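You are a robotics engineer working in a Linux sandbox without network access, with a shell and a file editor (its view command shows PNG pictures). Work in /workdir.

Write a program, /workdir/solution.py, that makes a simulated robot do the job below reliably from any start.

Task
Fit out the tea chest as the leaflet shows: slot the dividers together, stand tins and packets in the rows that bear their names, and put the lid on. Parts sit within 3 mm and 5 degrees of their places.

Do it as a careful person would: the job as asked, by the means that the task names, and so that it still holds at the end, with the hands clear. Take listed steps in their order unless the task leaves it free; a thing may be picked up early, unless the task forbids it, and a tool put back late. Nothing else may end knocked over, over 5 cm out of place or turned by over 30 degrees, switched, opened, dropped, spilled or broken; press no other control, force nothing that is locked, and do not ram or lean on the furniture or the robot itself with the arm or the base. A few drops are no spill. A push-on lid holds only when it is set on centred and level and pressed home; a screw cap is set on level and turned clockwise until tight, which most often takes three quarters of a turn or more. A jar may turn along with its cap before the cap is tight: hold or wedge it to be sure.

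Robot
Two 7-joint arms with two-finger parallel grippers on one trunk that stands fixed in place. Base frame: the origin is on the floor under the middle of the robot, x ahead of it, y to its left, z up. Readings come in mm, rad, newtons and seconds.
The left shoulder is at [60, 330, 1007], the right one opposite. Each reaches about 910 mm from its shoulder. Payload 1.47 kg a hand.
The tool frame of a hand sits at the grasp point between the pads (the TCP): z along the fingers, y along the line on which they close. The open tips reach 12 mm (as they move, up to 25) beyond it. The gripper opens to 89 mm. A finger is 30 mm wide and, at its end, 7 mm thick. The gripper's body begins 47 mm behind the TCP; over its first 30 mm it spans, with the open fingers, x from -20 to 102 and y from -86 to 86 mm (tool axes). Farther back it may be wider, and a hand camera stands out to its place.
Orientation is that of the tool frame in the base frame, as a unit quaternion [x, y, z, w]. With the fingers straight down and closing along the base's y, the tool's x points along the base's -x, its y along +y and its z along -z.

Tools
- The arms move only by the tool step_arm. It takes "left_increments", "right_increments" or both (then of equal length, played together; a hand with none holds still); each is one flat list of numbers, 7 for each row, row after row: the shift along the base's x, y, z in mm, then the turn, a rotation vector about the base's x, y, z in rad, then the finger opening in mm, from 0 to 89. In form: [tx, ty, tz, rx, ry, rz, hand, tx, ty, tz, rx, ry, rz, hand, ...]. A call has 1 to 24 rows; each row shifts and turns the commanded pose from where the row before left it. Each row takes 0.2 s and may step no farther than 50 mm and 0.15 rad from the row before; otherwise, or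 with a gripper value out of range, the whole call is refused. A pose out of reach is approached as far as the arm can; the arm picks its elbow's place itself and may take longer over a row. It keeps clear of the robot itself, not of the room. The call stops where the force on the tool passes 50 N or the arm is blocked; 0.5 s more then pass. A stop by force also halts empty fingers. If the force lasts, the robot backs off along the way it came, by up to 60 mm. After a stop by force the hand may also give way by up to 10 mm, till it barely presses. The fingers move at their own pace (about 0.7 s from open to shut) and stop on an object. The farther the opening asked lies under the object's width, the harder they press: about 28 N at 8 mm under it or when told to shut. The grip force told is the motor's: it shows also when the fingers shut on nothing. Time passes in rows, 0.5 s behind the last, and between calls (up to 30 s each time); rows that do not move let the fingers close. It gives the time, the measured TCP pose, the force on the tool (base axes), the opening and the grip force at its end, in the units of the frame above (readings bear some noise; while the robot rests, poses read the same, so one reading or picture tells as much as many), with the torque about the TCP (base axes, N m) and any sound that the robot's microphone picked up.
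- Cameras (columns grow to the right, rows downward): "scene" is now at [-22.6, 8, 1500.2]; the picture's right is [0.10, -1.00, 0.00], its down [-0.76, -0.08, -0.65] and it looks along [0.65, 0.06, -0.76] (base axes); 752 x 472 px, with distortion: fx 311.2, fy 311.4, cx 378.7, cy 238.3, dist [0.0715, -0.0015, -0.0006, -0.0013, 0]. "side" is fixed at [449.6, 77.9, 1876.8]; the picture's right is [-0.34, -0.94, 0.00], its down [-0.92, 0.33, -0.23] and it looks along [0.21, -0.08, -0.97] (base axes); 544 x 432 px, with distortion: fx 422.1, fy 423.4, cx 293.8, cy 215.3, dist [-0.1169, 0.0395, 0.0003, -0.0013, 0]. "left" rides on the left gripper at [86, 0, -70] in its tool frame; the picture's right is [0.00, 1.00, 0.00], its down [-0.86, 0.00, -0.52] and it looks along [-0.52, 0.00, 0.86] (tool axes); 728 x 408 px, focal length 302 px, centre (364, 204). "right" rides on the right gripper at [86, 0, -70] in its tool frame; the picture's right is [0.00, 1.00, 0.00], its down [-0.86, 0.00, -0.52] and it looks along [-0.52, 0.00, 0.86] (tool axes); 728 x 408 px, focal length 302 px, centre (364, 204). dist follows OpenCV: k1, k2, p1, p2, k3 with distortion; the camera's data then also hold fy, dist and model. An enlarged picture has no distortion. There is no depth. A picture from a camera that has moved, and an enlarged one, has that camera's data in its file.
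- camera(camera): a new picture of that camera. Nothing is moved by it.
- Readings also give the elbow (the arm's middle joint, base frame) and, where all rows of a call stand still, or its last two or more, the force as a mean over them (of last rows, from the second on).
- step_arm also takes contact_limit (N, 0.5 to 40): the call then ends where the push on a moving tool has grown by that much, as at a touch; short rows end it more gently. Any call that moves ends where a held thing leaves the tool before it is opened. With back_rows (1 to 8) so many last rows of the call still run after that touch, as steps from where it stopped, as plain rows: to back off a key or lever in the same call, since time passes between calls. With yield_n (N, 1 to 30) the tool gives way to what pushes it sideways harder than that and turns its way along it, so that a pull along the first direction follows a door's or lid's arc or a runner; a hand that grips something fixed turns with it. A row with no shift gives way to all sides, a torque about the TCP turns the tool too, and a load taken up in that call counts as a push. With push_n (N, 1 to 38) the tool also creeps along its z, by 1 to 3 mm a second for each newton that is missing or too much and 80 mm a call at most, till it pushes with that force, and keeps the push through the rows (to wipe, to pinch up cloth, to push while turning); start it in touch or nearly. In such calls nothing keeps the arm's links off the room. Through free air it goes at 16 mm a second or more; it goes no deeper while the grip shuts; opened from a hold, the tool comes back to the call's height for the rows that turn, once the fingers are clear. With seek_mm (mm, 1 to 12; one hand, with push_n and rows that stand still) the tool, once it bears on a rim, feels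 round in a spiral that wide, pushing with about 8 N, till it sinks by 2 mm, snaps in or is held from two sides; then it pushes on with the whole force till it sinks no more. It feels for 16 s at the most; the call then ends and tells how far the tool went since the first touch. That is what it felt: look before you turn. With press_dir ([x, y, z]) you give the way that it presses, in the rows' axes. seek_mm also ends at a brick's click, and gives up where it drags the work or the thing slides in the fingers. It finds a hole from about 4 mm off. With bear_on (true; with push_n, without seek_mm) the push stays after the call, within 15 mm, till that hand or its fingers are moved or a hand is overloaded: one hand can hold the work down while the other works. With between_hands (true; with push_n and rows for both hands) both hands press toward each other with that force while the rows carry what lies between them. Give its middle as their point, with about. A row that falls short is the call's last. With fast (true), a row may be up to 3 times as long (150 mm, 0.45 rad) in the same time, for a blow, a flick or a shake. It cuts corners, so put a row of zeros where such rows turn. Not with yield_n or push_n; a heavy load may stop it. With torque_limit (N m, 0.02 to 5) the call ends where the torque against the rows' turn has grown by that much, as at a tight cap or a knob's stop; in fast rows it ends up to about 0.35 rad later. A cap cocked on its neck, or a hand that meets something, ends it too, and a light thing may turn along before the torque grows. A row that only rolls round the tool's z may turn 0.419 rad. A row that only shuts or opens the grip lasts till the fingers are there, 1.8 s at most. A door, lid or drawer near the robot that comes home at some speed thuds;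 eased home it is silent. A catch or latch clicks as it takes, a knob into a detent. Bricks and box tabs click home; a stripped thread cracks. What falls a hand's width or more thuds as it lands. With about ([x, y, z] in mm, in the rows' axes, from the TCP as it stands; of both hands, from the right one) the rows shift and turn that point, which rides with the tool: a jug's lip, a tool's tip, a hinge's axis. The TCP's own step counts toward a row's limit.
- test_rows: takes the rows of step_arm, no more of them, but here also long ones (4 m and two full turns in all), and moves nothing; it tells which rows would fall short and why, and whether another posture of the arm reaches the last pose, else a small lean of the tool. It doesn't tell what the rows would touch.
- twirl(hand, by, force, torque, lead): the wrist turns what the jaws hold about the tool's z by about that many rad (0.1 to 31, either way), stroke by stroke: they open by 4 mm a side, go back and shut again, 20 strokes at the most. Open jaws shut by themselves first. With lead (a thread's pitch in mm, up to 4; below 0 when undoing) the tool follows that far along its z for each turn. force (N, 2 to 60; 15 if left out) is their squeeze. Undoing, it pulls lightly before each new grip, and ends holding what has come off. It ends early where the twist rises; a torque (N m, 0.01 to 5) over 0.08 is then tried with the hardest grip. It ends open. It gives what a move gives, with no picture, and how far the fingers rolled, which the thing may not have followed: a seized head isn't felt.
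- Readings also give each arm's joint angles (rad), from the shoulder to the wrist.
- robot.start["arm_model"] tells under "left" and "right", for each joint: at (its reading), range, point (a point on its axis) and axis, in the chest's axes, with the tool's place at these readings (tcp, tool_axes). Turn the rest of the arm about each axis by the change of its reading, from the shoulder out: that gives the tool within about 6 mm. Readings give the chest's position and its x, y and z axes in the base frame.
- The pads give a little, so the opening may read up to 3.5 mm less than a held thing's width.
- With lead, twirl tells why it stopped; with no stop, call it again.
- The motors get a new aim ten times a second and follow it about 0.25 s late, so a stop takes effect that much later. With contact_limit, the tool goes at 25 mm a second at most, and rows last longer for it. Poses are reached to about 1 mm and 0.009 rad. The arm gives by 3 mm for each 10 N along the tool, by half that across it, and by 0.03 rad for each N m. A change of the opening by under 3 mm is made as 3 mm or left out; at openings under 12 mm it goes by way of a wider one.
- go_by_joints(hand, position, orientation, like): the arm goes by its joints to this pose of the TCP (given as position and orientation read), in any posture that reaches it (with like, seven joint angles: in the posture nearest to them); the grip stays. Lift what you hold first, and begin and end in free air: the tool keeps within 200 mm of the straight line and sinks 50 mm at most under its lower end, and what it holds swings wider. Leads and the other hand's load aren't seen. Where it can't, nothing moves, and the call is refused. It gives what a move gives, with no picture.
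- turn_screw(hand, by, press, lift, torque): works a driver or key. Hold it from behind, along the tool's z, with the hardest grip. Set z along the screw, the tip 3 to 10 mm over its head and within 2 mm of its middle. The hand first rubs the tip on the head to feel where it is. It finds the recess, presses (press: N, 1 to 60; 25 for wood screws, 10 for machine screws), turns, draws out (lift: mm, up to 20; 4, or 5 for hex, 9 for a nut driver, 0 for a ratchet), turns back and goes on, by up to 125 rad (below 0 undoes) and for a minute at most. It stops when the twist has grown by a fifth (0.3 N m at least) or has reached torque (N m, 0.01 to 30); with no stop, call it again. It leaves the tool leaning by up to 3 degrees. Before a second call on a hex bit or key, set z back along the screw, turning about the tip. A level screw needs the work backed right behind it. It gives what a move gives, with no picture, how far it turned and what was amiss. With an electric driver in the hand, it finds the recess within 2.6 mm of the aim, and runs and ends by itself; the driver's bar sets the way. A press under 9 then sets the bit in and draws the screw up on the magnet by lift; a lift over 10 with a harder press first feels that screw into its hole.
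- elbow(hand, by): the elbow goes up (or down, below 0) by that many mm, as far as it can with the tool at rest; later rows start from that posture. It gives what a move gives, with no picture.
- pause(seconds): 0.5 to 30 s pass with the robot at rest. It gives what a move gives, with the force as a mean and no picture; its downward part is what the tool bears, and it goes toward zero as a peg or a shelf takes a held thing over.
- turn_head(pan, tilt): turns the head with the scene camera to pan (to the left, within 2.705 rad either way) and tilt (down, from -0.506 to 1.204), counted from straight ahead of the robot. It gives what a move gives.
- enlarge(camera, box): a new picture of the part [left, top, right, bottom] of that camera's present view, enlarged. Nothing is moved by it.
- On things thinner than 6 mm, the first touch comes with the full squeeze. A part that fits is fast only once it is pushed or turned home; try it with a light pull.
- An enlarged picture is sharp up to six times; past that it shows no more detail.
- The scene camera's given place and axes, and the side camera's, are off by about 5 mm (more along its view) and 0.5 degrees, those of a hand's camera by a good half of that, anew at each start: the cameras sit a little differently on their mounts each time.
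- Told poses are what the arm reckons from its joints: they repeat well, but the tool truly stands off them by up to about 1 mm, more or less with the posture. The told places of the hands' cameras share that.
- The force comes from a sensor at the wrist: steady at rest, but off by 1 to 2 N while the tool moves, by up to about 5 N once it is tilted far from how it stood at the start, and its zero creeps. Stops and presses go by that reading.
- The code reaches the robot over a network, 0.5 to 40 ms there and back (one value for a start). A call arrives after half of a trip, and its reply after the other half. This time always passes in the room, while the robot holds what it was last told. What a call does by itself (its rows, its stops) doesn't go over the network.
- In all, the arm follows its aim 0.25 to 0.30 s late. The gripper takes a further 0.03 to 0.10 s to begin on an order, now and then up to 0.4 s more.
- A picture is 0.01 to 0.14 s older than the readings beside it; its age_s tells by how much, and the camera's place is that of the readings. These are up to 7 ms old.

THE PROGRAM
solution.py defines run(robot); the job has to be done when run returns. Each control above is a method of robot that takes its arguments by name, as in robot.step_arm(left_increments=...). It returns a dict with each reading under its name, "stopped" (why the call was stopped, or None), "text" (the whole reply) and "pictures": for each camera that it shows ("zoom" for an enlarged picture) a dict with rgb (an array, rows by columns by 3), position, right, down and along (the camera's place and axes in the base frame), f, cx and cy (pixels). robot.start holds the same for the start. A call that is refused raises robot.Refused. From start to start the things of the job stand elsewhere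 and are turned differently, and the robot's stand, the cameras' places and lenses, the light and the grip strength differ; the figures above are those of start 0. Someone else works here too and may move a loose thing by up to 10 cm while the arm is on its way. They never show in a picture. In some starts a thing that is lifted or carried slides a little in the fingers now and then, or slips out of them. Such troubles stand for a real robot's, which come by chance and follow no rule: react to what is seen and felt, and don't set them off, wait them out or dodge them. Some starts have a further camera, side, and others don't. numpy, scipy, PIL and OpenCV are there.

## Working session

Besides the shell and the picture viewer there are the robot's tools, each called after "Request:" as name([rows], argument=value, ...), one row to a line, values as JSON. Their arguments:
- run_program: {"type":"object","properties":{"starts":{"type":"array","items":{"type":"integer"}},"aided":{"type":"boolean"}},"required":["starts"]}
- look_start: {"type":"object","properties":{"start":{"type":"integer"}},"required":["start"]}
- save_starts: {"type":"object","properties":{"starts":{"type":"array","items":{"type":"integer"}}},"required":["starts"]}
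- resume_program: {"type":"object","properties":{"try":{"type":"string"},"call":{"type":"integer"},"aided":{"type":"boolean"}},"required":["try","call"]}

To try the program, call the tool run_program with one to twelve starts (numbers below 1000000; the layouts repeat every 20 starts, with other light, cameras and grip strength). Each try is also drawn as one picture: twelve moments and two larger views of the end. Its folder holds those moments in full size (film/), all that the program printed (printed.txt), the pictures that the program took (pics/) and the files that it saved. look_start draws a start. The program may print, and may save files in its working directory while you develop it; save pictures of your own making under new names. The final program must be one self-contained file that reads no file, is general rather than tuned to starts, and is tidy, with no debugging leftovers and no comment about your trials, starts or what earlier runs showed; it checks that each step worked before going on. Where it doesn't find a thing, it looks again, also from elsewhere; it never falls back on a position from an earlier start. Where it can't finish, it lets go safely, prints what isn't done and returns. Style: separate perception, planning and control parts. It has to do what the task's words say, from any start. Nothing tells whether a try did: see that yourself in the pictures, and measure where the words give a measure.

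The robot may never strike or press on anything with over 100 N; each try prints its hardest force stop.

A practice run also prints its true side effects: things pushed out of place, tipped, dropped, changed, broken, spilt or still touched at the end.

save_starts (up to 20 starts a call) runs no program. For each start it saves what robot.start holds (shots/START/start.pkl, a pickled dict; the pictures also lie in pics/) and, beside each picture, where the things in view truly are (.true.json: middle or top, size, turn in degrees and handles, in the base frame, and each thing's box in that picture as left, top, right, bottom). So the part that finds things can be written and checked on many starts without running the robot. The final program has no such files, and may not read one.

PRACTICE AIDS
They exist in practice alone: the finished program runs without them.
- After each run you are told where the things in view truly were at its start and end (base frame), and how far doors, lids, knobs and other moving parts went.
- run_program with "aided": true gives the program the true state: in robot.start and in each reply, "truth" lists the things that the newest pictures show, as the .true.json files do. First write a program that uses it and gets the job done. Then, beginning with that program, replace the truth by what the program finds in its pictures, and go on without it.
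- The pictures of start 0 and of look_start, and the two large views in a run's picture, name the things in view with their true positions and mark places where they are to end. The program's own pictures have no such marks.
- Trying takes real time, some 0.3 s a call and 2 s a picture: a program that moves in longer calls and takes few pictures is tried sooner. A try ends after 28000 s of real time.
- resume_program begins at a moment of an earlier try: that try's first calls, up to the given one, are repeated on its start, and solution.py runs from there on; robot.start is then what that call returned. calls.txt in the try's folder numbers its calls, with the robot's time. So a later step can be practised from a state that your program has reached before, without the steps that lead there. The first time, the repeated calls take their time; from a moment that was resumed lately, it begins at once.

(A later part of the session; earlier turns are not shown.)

```bash
cd /workdir; cat src/65_lookout.py src/80_job.py
```

```text
# ======================================================================================
# Looking: which pictures to take, to keep the world up to date
# ======================================================================================

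class Lookout:
    def __init__(self, rig):
        self.rig, self.world = rig, None
        self.aheads = itertools.cycle((10, -70, -50, 35, -20))

    def find_chest(self):
        for pan, tilt in ((0.0, 0.8), (0.4, 0.8), (-0.4, 0.8), (0.0, 1.1), (0.0, 0.5)):
            self.rig.turn_head(pan, tilt)
            size = self.rig.head.size
            for share in (0.25, 0.15):
                chest = find_chest(self.rig.enlarge("scene", size * (0.5 - share), size * (0.5 + share), size))
                if chest:
                    return chest
        raise Trouble("the chest was not found")

    def feel_table(self, arm):
        """Take the height of the table from a light touch on the floor of the chest. Tells if it came."""
        chest, start = self.world.chest.pose, arm.pose
        arm.aim = 0.0
        arm.move(tool_at(chest.p + (FLOOR + 40) * Z, tool_axes(0), 0))
        touched = arm.touch_down(75)
        self.world.table = arm.pose((0, 0, fingertip(arm.opening)))[2] - FLOOR
        arm.move(start)
        return touched

    def begin(self):
        """Find the chest, and bring all cameras to agree on where it is."""
        for _ in range(3):
            self.world = World(self.find_chest())
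            chest, felt = self.world.chest, False
            views = [self.rig.zoom("scene", chest.corners)]
            for side, sign in SIDES.items():
                arm = self.rig.arms[side]
                arm.move(Pose(chest.pose.p + (-30, 10 * sign, 172), tool_axes(0, 15)))
                views.append(self.rig.view(side))
                felt = felt or self.feel_table(arm)
                arm.move(Pose(chest.pose.p + (-50, 75 * sign, 155), tool_axes(-83 * sign, 25)))
                views.append(self.rig.view(side))
                arm.move(arm.home)
                arm.swing(arm.home)
            if felt and len({view.mount for view in self.world.calibrate(views)}) == len(self.rig.mounts):
                self.world.read_rows(views[0])
                return
        raise Trouble("the cameras do not agree on the chest")

    def tiles(self, *asides):
        """Scene views of patches of the table, so far to the left of the chest."""
        patch = np.array(list(itertools.product((-130, 180), (-165, 165), (0, 50))))
        return [self.rig.zoom("scene", self.world.chest.pose.p + aside * Y + patch) for aside in asides]

    def views_from_above(self):
        """The table from the hands' cameras, from somewhere else each time."""
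        views = []
        for side, asides in (("left", (300, 60)), ("right", (-330, -120))):
            arm = self.rig.arms[side]
            for aside in asides:
                arm.swing(Pose(self.world.chest.pose.p + (next(self.aheads), aside, 215), tool_axes(0, 30)))
                views.append(self.rig.view(side))
            arm.swing(arm.home)
        self.world.align(views)
        return views

    def survey(self, first=False):
        """Check every known part against new pictures, and look for those that are missing."""
        world, views = self.world, self.tiles(0, 300, -300)
        uncovered = world.uncovered()
        if not world.track_chest(views) and uncovered:
            world.move_chest(self.find_chest().pose)
            views = self.tiles(0, 300, -300)
            world.track_chest(views)
        for thing in [t for t in world.things if t.shape in KIT and not t.seated]:
            if uncovered or not world.in_chest(thing):
                world.confirm(views, thing)
        for shape in KIT if first else ():
            world.find(views, shape, any_way_up=False)
        for _ in range(2):
            if world.missing():
                more = views + self.views_from_above() + self.tiles(440, -440)
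                for shape in KIT:
                    world.find(more, shape, any_way_up=True)

    def views_from_afar(self, thing, cameras):
        """Views of a thing along with the chest, from those of these cameras that see the chest."""
        world, views = self.world, []
        for camera in cameras:
            view = self.rig.zoom(camera, np.concatenate([thing.corners, world.chest.corners]))
            sighted = world.sight_chest(view)
            if sighted:
                world.register(view, sighted)
                view.slack.sigma = Slack(1.2, 0.08).sigma
                views.append(view)
        return views

    def look_at(self, arm, thing):
        """Make sure of a thing with the hand's camera, and of a fallen divider from afar as well."""
        world, views = self.world, [self.rig.view(arm.side)]
        inside = world.in_chest(thing) and world.track_chest(views)
        if thing.shape in DIVIDERS and world.astray(thing):
            views += self.views_from_afar(thing, ["scene"])
        turning = 3 if thing.shape in GOODS else 0.7
        least = 0.7 * SEEN if thing.held else SEEN      # the fingers feel that a held thing is there
        if world.track(views, world.resting_guess(thing, 2, turning), inside, least) < least:
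            raise Trouble(f"the {thing.shape.name} is not where it was")
        if thing.shape in GOODS:
            thing.pose = thing.pose.turned((word_turn(views[0], thing) or 0) * thing.pose.z)

    def views_of_work(self, arm, thing, helper=None):
        """The thing and the chest from the hand, and for large things from afar as well."""
        views = [self.rig.view(arm.side)]
        seen = self.world.track_chest(views)
        views += self.views_from_afar(thing, ("scene", helper.side) if helper else ())
        if not seen and len(views) == 1:
            raise Trouble("the chest is not where it was")
        return views

    def measure_load(self, arm, helper=None):
        """Measure how the held thing sits in the fingers, and where the chest is from it."""
        thing, tool = arm.load, arm.pose
        views = self.views_of_work(arm, thing, helper)
        askew = 1.5 if thing.shape is LID else 0.7
        for scale in (1, 3):
            guess = Guess(thing, scale * np.array([2, 0.4, 2]), scale * np.array([askew, 3, askew]),
                          tool.R, tool((0, 0, 18)))
            if self.world.track(views, guess, anchored=True) >= SEEN:
                rolled = word_turn(views[0], thing) if thing.shape.is_round else None
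                if rolled and np.cos(rolled) > np.cos(20 * DEG):
                    thing.pose = thing.pose.turned(rolled * thing.pose.z)
                arm.take(thing, tool.inverse() @ thing.pose)
                return
        raise Trouble(f"the {thing.shape.name} is not seen in the hand")

    def check_placed(self, arm, thing, helper=None):
        views = self.views_of_work(arm, thing, helper)
        if self.world.track(views, self.world.resting_guess(thing, 1.5, 1.5), anchored=True) < SEEN:
            raise Trouble(f"the {thing.shape.name} is not where it was let go")

    def check_lid(self, arm, lid, helper):
        """The lid hides the chest, but it sinks to the ledge only where the chest is under it."""
        views = [self.rig.view(arm.side), *(self.rig.zoom(camera, lid.corners) for camera in ("scene", helper.side))]
        for view in views[1:]:
            view.slack.sigma = Slack(1.2, 0.08).sigma
        seat = lid.pose
        if self.world.track(views, Guess(lid, 2, 0.7)) < SEEN:
            raise Trouble("the lid is not where it was let go")
        if self.world.level(lid):
            lid.pose, lid.seated = seat, True

# ======================================================================================
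# The job
# ======================================================================================

# The share of the allowed error up to which a part is left be, by the attempts at its place.
GOOD_ENOUGH = (0.65, 0.72, 0.8, 0.9, 1.0)
MOST_STEPS = 100
MOST_TROUBLES = 10              # in a row
MOST_DETOURS = 6                # before things that stand ready go ahead of fallen ones


class Job:
    def __init__(self, robot):
        self.rig = Rig(robot)
        self.lookout = Lookout(self.rig)
        self.world = self.hands = None
        self.places = []
        self.detours = 0                # how often a thing was set down on its way
        self.in_doubt = []              # the things at which a step has not come to its end

    def occupant(self, place):
        allowed = GOOD_ENOUGH[min(place.attempts, len(GOOD_ENOUGH) - 1)]
        return next((thing for thing in self.world.of_kind(place.shape)
                     if not thing.held and place.misfit(self.world.chest, thing) < allowed), None)

    def due_places(self):
        """The open places of the leaflet's first unfinished step."""
        places = [place for place in self.places if not self.occupant(place)]
        return [place for place in places
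                if place.shape is places[0].shape or {place.shape, places[0].shape} <= set(GOODS)]

    def loose_things(self):
        """The things that the due places are waiting for."""
        placed, wanted = [self.occupant(place) for place in self.places], [p.shape for p in self.due_places()]
        return [thing for thing in self.world.things if thing.shape in wanted and thing not in placed]

    def note_seated(self):
        for place in self.places:
            thing = self.occupant(place)
            if thing and thing.shape in DIVIDERS:
                thing.pose, thing.seated = place.nearest_goal(self.world.chest, thing.pose), True

    def begin(self):
        for arm in self.rig.arms.values():
            arm.swing(arm.home)
        self.lookout.begin()
        self.world, self.hands = self.lookout.world, Hands(self.rig, self.lookout)
        self.places = leaflet(self.world.rows)
        self.lookout.survey(first=True)
        self.world.note_layout()

    def clear_hands(self):
        """Empty the hands and take them out of the way. Dividers can't go back into their holders."""
        for arm in sorted(self.rig.arms.values(), key=lambda arm: bool(arm.load)):
            if arm.load:
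                origin, arm.origin = arm.origin, None
                self.hands.put_down(arm, None if arm.load.shape in DIVIDERS else origin)
            self.hands.park(arm)

    def step_back(self):
        self.clear_hands()
        while self.in_doubt:
            self.world.forget(self.in_doubt.pop())
        self.lookout.survey()

    def transfers(self):
        """Plans, or None for each that fails: first for what lies in the chest or on other things.

        The rest goes in the leaflet's order, but a fallen thing that is hemmed in waits for more room.
        """
        world, places = self.world, self.due_places()
        loose = sorted(self.loose_things(), key=lambda thing: -thing.pose.p[2])
        ready = [thing for thing in loose if not world.astray(thing)]
        urgent = [thing for thing in loose if world.in_chest(thing) or thing.pose.p[2] > world.table + 34]
        rest = [thing for thing in loose if thing not in urgent]

        def plan_for(thing):
            at_once = thing.shape is not LID and plan_placing(world, [thing], places)
            return at_once or plan_rescue(world, thing)

        yield from map(plan_for, urgent)
        for shape, own in itertools.groupby(places, lambda place: place.shape):
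            yield from (plan_placing(world, ready, [place]) for place in own)
            if self.detours < MOST_DETOURS:
                yield from (plan_for(thing) for thing in rest if thing.shape is shape)
        yield from map(plan_for, rest)

    def next_transfer(self):
        plan = next(filter(None, self.transfers()), None)
        if not plan:
            self.in_doubt = self.loose_things()
            raise Trouble(f"no {self.due_places()[0].shape.name} is at hand")
        return plan

    def advance(self):
        """Choose a thing, make sure of it from near by, and move it."""
        for tries_left in (3, 2, 1, 0):
            plan = self.next_transfer()
            self.in_doubt = [plan.thing]
            fits = self.hands.approach(plan)
            if plan.thing not in self.loose_things():
                break
            if fits or not tries_left:
                self.carry_out(plan)
                break
        self.in_doubt = []

    def carry_out(self, plan):
        if isinstance(plan, Haul):
            self.hands.haul(plan)
            self.step_back()
            return
        thing, arm = plan.thing, self.hands.take(plan)
        if thing.shape in DIVIDERS:
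            self.hands.draw_out(arm)
            if not plan.place:
                plan = self.hands.hand_over(arm, plan.goal, self.due_places())
        if plan.place:
            skill = (self.hands.stand if thing.shape in GOODS else
                     self.hands.slot_in if thing.shape in DIVIDERS else self.hands.cover)
            skill(self.rig.arms[plan.side], plan.place, plan.goal)
            plan.place.attempts += 1
        else:
            self.detours += 1
            self.hands.put_down(arm, plan.goal)
            thing.pose = plan.goal
            self.lookout.look_at(arm, thing)
            self.hands.park(arm)

    def work(self):
        """Step by step, with a look at everything after each trouble and before the lid goes on."""
        self.begin()
        surveyed, troubled, troubles = True, False, 0
        for _ in range(MOST_STEPS):
            self.note_seated()
            due = self.due_places()
            if not (due or troubled) or troubles >= MOST_TROUBLES:
                break
            try:
                if troubled or (due[0].shape is LID and not surveyed):
                    self.step_back()
                    surveyed, troubled = True, False
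                else:
                    surveyed = False
                    self.advance()
                    troubles = 0
            except Trouble as trouble:
                print(f"Looking again: {trouble}.")
                troubled, troubles = True, troubles + 1
        self.clear_hands()


def run(robot):
    job = Job(robot)
    try:
        job.work()
    except Trouble as trouble:
        print(f"Stopped: {trouble}.")
    left = [place.shape.name for place in job.places if not job.occupant(place)]
    if job.places and not left:
        print("The tea chest is fitted out.")
    else:
        print(f"Not in place: {', '.join(left) or 'any of the parts'}.")
```

```bash
cd /workdir; cat src/70_skills.py src/60_control.py
```

```text
# ======================================================================================
# Skills: taking, carrying and placing
# ======================================================================================

class Hands:
    def __init__(self, rig, lookout):
        self.rig, self.lookout, self.world = rig, lookout, lookout.world

    def travel(self, arm, end):
        """Go up, across and down to a pose, clear of all things."""
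        points, margin, pace = hand_points(round(max(arm.aim, arm.opening))), 14, 45
        if arm.load:
            points = np.concatenate([points, arm.in_hand(arm.load.shape.points[:500])])
            margin, pace = 9 + 6 * (arm.load.shape is LONG), 25
        things = self.world.besides(arm.load)
        arm.move(*way_over(arm.side, arm.pose, end, points, things, self.world.table, margin), pace=pace)

    def park(self, arm):
        """Lift a hand clear of everything and take it home."""
        if length(arm.pose.p - arm.home.p) > 5:
            height = arm.pose.p[2] - self.world.table
            clear = arm.pose + max(0, 90 - height) * Z
            way = Z + 0.5 * unit((SHOULDER[arm.side] - clear.p) * (1, 1, 0))
            arm.move(clear, clear + max(0, 180 - max(height, 90)) * way)
            arm.swing(arm.home)

    def post(self, arm):
        """Where a hand's camera sees the chest from the side."""
        sign = SIDES[arm.side]
        return Pose(self.world.chest.pose.p + (-30, 290 * sign, 190), tool_axes(90 * sign, -20))

    def at_post(self, arm):
        return length(arm.pose.p - self.post(arm).p) < 15

    def post_helper(self, arm):
        helper = self.rig.other(arm)
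        if not self.at_post(helper):
            helper.aim = 88.0
            self.travel(helper, self.post(helper))
        return helper

    def approach(self, plan):
        """Hover over a thing and look at it. Tells whether the plan still fits."""
        arm, planned = self.rig.arms[plan.side], plan.tool
        other = self.rig.other(arm)
        if not other.load and not (plan.thing.shape in DIVIDERS and self.at_post(other)):
            self.park(other)
        arm.aim = float(plan.opening)
        self.world.misses.append(planned)
        self.travel(arm, plan.vantage)
        self.lookout.look_at(arm, plan.thing)
        self.world.misses.pop()
        return length(plan.tool.p - planned.p) < 3 and length(planned.turn_to(plan.tool)) < 5 * DEG

    def take(self, plan):
        """Close the fingers on a thing. Gives the arm."""
        arm, thing, tool = self.rig.arms[plan.side], plan.thing, plan.tool
        arm.width, arm.origin = plan.grasp.width, thing.pose
        arm.settle(plan.vantage, 1)
        if not arm.move(tool, pace=5, touch=7):
            arm.settle(tool, 1)
            arm.tare()
            arm.grip(arm.width - 14)
            if arm.width - 3.5 < arm.opening < arm.width + 6:
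                arm.take(thing, (arm.pose.inverse() @ tool) @ plan.grasp.holding.inverse())
                return arm
            arm.grip(plan.opening)
        self.world.misses.append(tool)
        arm.move(plan.vantage, pace=12)
        raise Trouble(f"the fingers missed the {thing.shape.name}")

    def hand_over(self, giver, goal, places):
        """Pass a divider to the other hand. Gives the transfer that takes it on to a place."""
        thing = giver.load
        self.lookout.look_at(giver, thing)
        giver.take(thing, giver.pose.inverse() @ thing.pose)
        self.travel(giver, giver.tool_for(goal))
        for _ in range(3):
            plan = plan_placing(self.world, [thing], places, [self.rig.other(giver).side])
            if not plan:
                raise Trouble(f"the other hand can't take the {thing.shape.name}")
            if self.approach(plan):
                break
        self.take(plan)
        giver.load = None
        giver.grip(giver.width + 16)
        giver.move(giver.pose + -35 * giver.pose.z, pace=12)
        return plan

    def clamp(self, plan):
        """Press a divider end to end between the shut hands."""
        thing, arms = plan.thing, self.rig.arms.values()
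        for arm in arms:
            tool, arm.aim = thing.pose @ plan.clamp[arm.side], 0.0
            self.travel(arm, hover_over(thing, tool, 0))
            arm.settle(hover_over(thing, tool, 0), 1)
            if arm.move(tool, pace=5, touch=7) and length(arm.pose.p - tool.p) > 3:
                raise Trouble(f"the fingers met something at the {thing.shape.name}")
            arm.settle(tool, 2)
            arm.tare()
        for _ in range(14):
            if min(arm.force @ arm.pose.x for arm in arms) > 6:
                return
            for arm in arms:
                arm.nudge(-1.2 * arm.pose.x * (arm.force @ arm.pose.x < 9))
        raise Trouble(f"the hands missed the {thing.shape.name}")

    def haul(self, plan):
        """Carry a divider between both hands, and lay it at its goal."""
        thing, arms = plan.thing, self.rig.arms.values()
        self.clamp(plan)
        holds = {arm: thing.pose.inverse() @ arm.pose for arm in arms}
        raised = [pose + (self.world.table + HAUL - pose.p[2]) * Z for pose in (thing.pose, plan.goal)]
        for end, rows in zip((*raised, plan.goal), (8, 22, 8)):
            way = [thing.pose.toward(end, share) for share in np.arange(1, rows + 1) / rows]
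            self.rig.move_both({arm: [pose @ holds[arm] for pose in way] for arm in arms})
            thing.pose = end
            if min(arm.force @ arm.pose.x for arm in arms) < 2:
                raise Trouble(f"the {thing.shape.name} slipped out from between the hands")
        self.rig.move_both({arm: [arm.pose + 12 * arm.pose.x] for arm in arms})
        for arm in arms:
            arm.lead = np.zeros(3)

    def draw_out(self, arm):
        """Draw a divider out of its holders, giving way to them."""
        start = arm.pose.p[2]
        for _ in range(16):
            self.feel(arm, (1.5 if arm.force[2] < -1.5 else 4) * Z)
            if arm.pose.p[2] - start > 13:
                return
            if arm.force[2] < -14:
                break
        arm.nudge(-arm.lead)
        self.leave(arm, 20)
        raise Trouble("the divider is stuck")

    def stand(self, arm, place, goal):
        """Stand a tin or packet in its cell."""
        thing = arm.load
        self.travel(arm, arm.tool_for(goal) + 38 * Z)
        self.lookout.measure_load(arm)
        seat = place.nearest_goal(self.world.chest, goal)
        target = arm.tool_for(seat)
        arm.move(target + 34 * Z, target + 5 * Z, pace=12)
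        arm.settle(target + 5 * Z, 2)
        arm.move(target + -3 * Z, pace=2, touch=4)
        self.leave(arm, arm.width + 7)
        thing.pose = seat
        self.lookout.check_placed(arm, thing)

    def leave(self, arm, opening):
        thing = arm.load
        arm.let_go(opening)
        arm.move(hover_over(thing, arm.pose, round(opening)) + 4 * Z, pace=12)

    @staticmethod
    def feel(arm, shift=(0, 0, 0), turning=(0, 0, 0), lean=(0, 0, 0)):
        """A small step that also gives way sideways, till the tool leans with the given force."""
        push = (arm.force + lean) * (1, 1, 0)
        give = np.clip(0.4 * (push - np.clip(push, -0.4, 0.4)), -1.2, 1.2)
        arm.nudge(shift + give, turning, rows=1 + int(length(shift) / 2))

    def enter(self, arm, seat):
        """Get both ends of a divider inside the walls: dip one, lay it to its wall, then level."""
        half_length, _, half_height = arm.load.shape.half
        out = seat.x * (np.sign(arm.pose.x @ seat.x) or 1)
        corner = seat.p + half_length * out - half_height * Z
        tilt, dip = 9.5 / (2 * half_length) * np.cross(Z, out), 5.0
        entry = arm.tool_for(seat.turned(tilt, corner) + ((RIM - FLOOR - dip) * Z - 1.6 * out))
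        arm.move(entry + (dip + 5) * Z, pace=8)
        arm.settle(entry + (dip + 5) * Z)
        arm.tare()
        for _ in range(3):
            arm.nudge(-(dip + 5) / 3 * Z, rows=2)
            if arm.force[2] > 2:
                return False
        lean = 2.0 * out
        for _ in range(10):
            if arm.force @ out < -1.2:
                break
            self.feel(arm, lean=lean)
        touch = corner + (RIM - FLOOR) * Z
        for _ in range(4):
            self.feel(arm, arm.pose.turned(-tilt / 4, touch).p - arm.pose.p, -tilt / 4, lean)
            for _ in range(3):
                if arm.force @ out < -0.8 and arm.force[2] < 2:
                    break
                self.feel(arm, lean=1.5 * lean)
        arm.nudge(0.5 * (arm.force @ out) * out - 0.5 * out)
        return True

    def push_home(self, arm, seat):
        """Lower a divider to its seat, working it to and fro where its slots catch."""
        sweeps = itertools.chain(*([side * 3.5 * seat.x] * 4 for side in (-1, 1, -1, 1)))
        for _ in range(45):
            height, push = arm.load.pose.p[2] - seat.p[2], arm.force[2]
            if height < 5 and push > 8:
                return True
            if height < 5 or push < 3.5:
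                self.feel(arm, -np.clip(3 - 0.4 * push, 1.2, 3) * Z)
                continue
            lean = next(sweeps, None)
            if lean is None:
                return False
            self.feel(arm, 0.3 * (push - 4.5) * Z, lean=lean * -np.sign(arm.pose.x @ seat.x))
        return False

    def slot_in(self, arm, place, goal):
        """Slot a divider into the chest."""
        thing, helper = arm.load, self.post_helper(arm)
        self.travel(arm, arm.tool_for(goal) + 46 * Z)
        for _ in range(4):
            self.lookout.measure_load(arm, helper)
            seat = place.nearest_goal(self.world.chest, goal)
            if self.enter(arm, seat) and self.push_home(arm, seat):
                self.leave(arm, 20)
                thing.pose = seat
                self.lookout.check_placed(arm, thing, helper)
                return
            arm.move(arm.pose + (seat.p[2] + 46 - thing.pose.p[2]) * Z, pace=6)
        raise Trouble(f"the {thing.shape.name} does not go in")

    def cover(self, arm, place, goal):
        """Put the lid on and press it home."""
        thing, helper = arm.load, self.post_helper(arm)
        self.travel(arm, arm.tool_for(goal) + 56 * Z)
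        for _ in range(4):
            for height in (30, 24):
                self.lookout.measure_load(arm, helper)
                seat = place.nearest_goal(self.world.chest, goal)
                target = arm.tool_for(seat)
                arm.move(target + max(thing.pose.p[2] - seat.p[2], height) * Z, target + height * Z, pace=8)
            arm.settle(target + height * Z)
            arm.tare()
            for _ in range(20):
                self.feel(arm, -(3 if arm.force[2] < 3 else 2) * Z)
                if arm.force[2] > 14:
                    break
            if thing.pose.p[2] - seat.p[2] < 2.5:
                self.leave(arm, 54)
                thing.pose = seat
                self.lookout.check_lid(arm, thing, helper)
                return
            arm.move(arm.pose + (seat.p[2] + 32 - thing.pose.p[2]) * Z, pace=6)
        raise Trouble("the lid does not go on")

    def put_down(self, arm, goal=None):
        """Set the held thing down gently at a pose, or else right below the hand."""
        if goal:
            self.travel(arm, arm.tool_for(goal) + 14 * Z)
        arm.touch_down(arm.load.corners[:, 2].min() - self.world.table + 8)
        self.leave(arm, arm.width + 8)

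# ======================================================================================
# Control: the arms and the cameras
# ======================================================================================

class Trouble(Exception):
    """A step did not go as planned; the scene has to be looked at anew."""


class Arm:
    """One arm, with the thing that it holds."""

    def __init__(self, rig, side):
        self.rig, self.side = rig, side
        self.aim = min(self.opening, 88.0)
        self.load = self.in_hand = None # the thing that it holds, and its pose in the tool's frame
        self.width = self.origin = None # how wide that is between the fingers, and where it lay
        self.zero = np.zeros(3)         # the force reading with nothing touched
        self.lead = np.zeros(3)         # how far nudges have put the aim ahead of the tool
        self.home = Pose((430, 420 * SIDES[side], 1000), tool_axes(0, 10))

    def reading(self, name):
        return self.rig.readings[f"{self.side}_{name}"]

    @property
    def pose(self):
        return Pose(self.reading("position"), Rotation.from_quat(self.reading("orientation")).as_matrix())

    @property
    def opening(self):
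        return float(self.reading("opening"))

    @property
    def force(self):
        return np.array(self.reading("wrist_force")) - self.zero

    @property
    def solids(self):
        return arm_solids(self.side, self.pose, self.opening, np.array(self.reading("elbow")))

    def tare(self):
        self.zero = np.array(self.reading("wrist_force"))

    def take(self, thing, in_hand):
        self.load, self.in_hand = thing, in_hand
        thing.pose, thing.held = self.pose @ in_hand, True

    def forget_load(self):
        if self.load:
            self.load.held, self.load = False, None

    def tool_for(self, pose):
        """The tool's pose that puts the held thing at this pose."""
        return pose @ self.in_hand.inverse()

    def send(self, steps, touch=None):
        """Play steps (shift, turn). With touch (N), stop at a touch and return whether one came."""
        limit = {} if touch is None else {"contact_limit": touch}
        for first in range(0, len(steps), 24):
            rows = [float(v) for step in steps[first:first + 24] for v in (*step, self.aim)]
            reply = self.rig.call("step_arm", **{f"{self.side}_increments": rows}, **limit)
            stopped = reply["stopped"]
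            if self.load:
                self.load.pose = self.pose @ self.in_hand
                if self.opening < self.width - 4 or "left the tool" in (stopped or ""):
                    name = self.load.shape.name
                    self.forget_load()
                    raise Trouble(f"the {name} slipped out of the fingers")
            if "out of reach" in reply["text"]:
                raise Trouble(f"the {self.side} arm fell short")
            if stopped and touch is None:
                raise Trouble(f"the {self.side} arm stopped: {stopped}")
            if stopped:
                return True
        return False

    def move(self, *corners, pace=40.0, touch=None):
        """Go through these poses in straight lines, pausing at each."""
        here, steps = self.pose, []
        azimuth = bearing(self.side, here) + SIDES[self.side] * self.reading("joint angles")[6]
        for corner in corners:
            if steps and length(corner.p - here.p) < 0.5 and length(here.turn_to(corner)) < 0.005:
                continue
            steps += [np.zeros(6)] * bool(steps)
            for pose in between(self.side, here, corner, pace, azimuth):
                steps.append(np.r_[pose.p - here.p, here.turn_to(pose)])
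                here = pose
            azimuth = None
        steps[0][:3] -= self.lead
        self.lead = np.zeros(3)
        touched = self.send(steps, touch)
        if not touched and length(self.pose.p - here.p) > 12:
            raise Trouble(f"the {self.side} arm fell short")
        return touched

    def settle(self, target, tries=3):
        """Correct the last bit, which the joints' friction holds back."""
        for _ in range(tries):
            if length(self.pose.p - target.p) < 0.7 and length(self.pose.turn_to(target)) < 0.007:
                break
            self.move(target, pace=10)

    def nudge(self, shift, turning=(0, 0, 0), rows=1):
        """Shift and turn the arm's aim, wherever the tool itself stands."""
        aim = self.pose.p + self.lead + shift
        self.send([np.r_[shift, turning] / rows] * rows)
        self.lead = aim - self.pose.p

    def touch_down(self, depth):
        """Lower the tool till it bears lightly on something, and tell whether it does."""
        self.tare()
        lowest = self.pose + -depth * Z
        for _ in range(4):
            self.move(lowest, pace=2.5, touch=5)
            for _ in range(3):
                self.nudge(-2 * Z)
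                if self.force[2] > 2:
                    return True
        return False

    def grip(self, opening):
        self.aim = float(np.clip(opening, 0, 88))
        self.send([np.zeros(6)])

    def let_go(self, opening):
        self.forget_load()
        self.grip(opening)

    def swing(self, pose):
        """Go through free air by the joints, into a posture with the elbow up."""
        try:
            self.rig.call("go_by_joints", hand=self.side, position=pose.p.tolist(),
                          orientation=Rotation.from_matrix(pose.R).as_quat().tolist(),
                          like=[0.0, -0.4, 0.0, 2.3, 0.0, 0.9, 0.0])
        except Trouble:
            pass
        self.lead = np.zeros(3)
        if length(self.pose.p - pose.p) > 20 or length(self.pose.turn_to(pose)) > 0.1:
            self.move(pose)


class Rig:
    """The robot: its latest readings, its arms and its cameras."""

    def __init__(self, robot):
        self.robot, self.readings = robot, dict(robot.start)
        self.arms = {side: Arm(self, side) for side in SIDES}
        self.mounts = {"scene": Mount((5, 5, 10), 0.6), **{side: Mount((3, 3, 6), 0.35) for side in SIDES}}
        self.head = None

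    def call(self, name, **arguments):
        try:
            reply = getattr(self.robot, name)(**arguments)
        except self.robot.Refused as refusal:
            raise Trouble(f"{name} was refused: {refusal}") from None
        self.readings.update(reply)
        return reply

    def other(self, arm):
        return next(other for other in self.arms.values() if other is not arm)

    def move_both(self, paths):
        """Take the tools, together, through a list of poses for each arm."""
        rows = {f"{arm.side}_increments": [float(v) for a, b in zip([arm.pose, *path], path)
                                           for v in (*(b.p - a.p), *a.turn_to(b), arm.aim)]
                for arm, path in paths.items()}
        reply = self.call("step_arm", **rows)
        if reply["stopped"] or "out of reach" in reply["text"]:
            raise Trouble("the two arms did not get there")

    def as_view(self, camera, picture):
        return View(picture, self.mounts[camera], [s for arm in self.arms.values() for s in arm.solids])

    def turn_head(self, pan, tilt):
        self.call("turn_head", pan=pan, tilt=tilt)
        self.head = self.as_view("scene", self.call("camera", camera="scene")["pictures"]["scene"])

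    def view(self, side):
        return self.as_view(side, self.call("camera", camera=side)["pictures"][side])

    def enlarge(self, camera, low, high, size):
        """A view that takes in these pixels of a camera's picture, as large as is sharp."""
        half = size * np.clip(((high - low) / size).max(), 1 / 6, 1) / 2
        middle = np.clip((low + high) / 2, half, size - half)
        box = [int(round(v)) for v in (*(middle - half), *(middle + half))]
        return self.as_view(camera, self.call("enlarge", camera=camera, box=box)["pictures"]["zoom"])

    def zoom(self, camera, points):
        """A view that takes in these points."""
        if camera == "scene":
            pixels, size = self.head.project(points), self.head.size
        else:
            seen, size = (self.arms[camera].pose @ EYE).local(points), np.array([728, 408])
            pixels = size / 2 + 302 * seen[:, :2] / np.maximum(seen[:, 2:], 1)
        return self.enlarge(camera, pixels.min(0) - 6, pixels.max(0) + 6, size)
```

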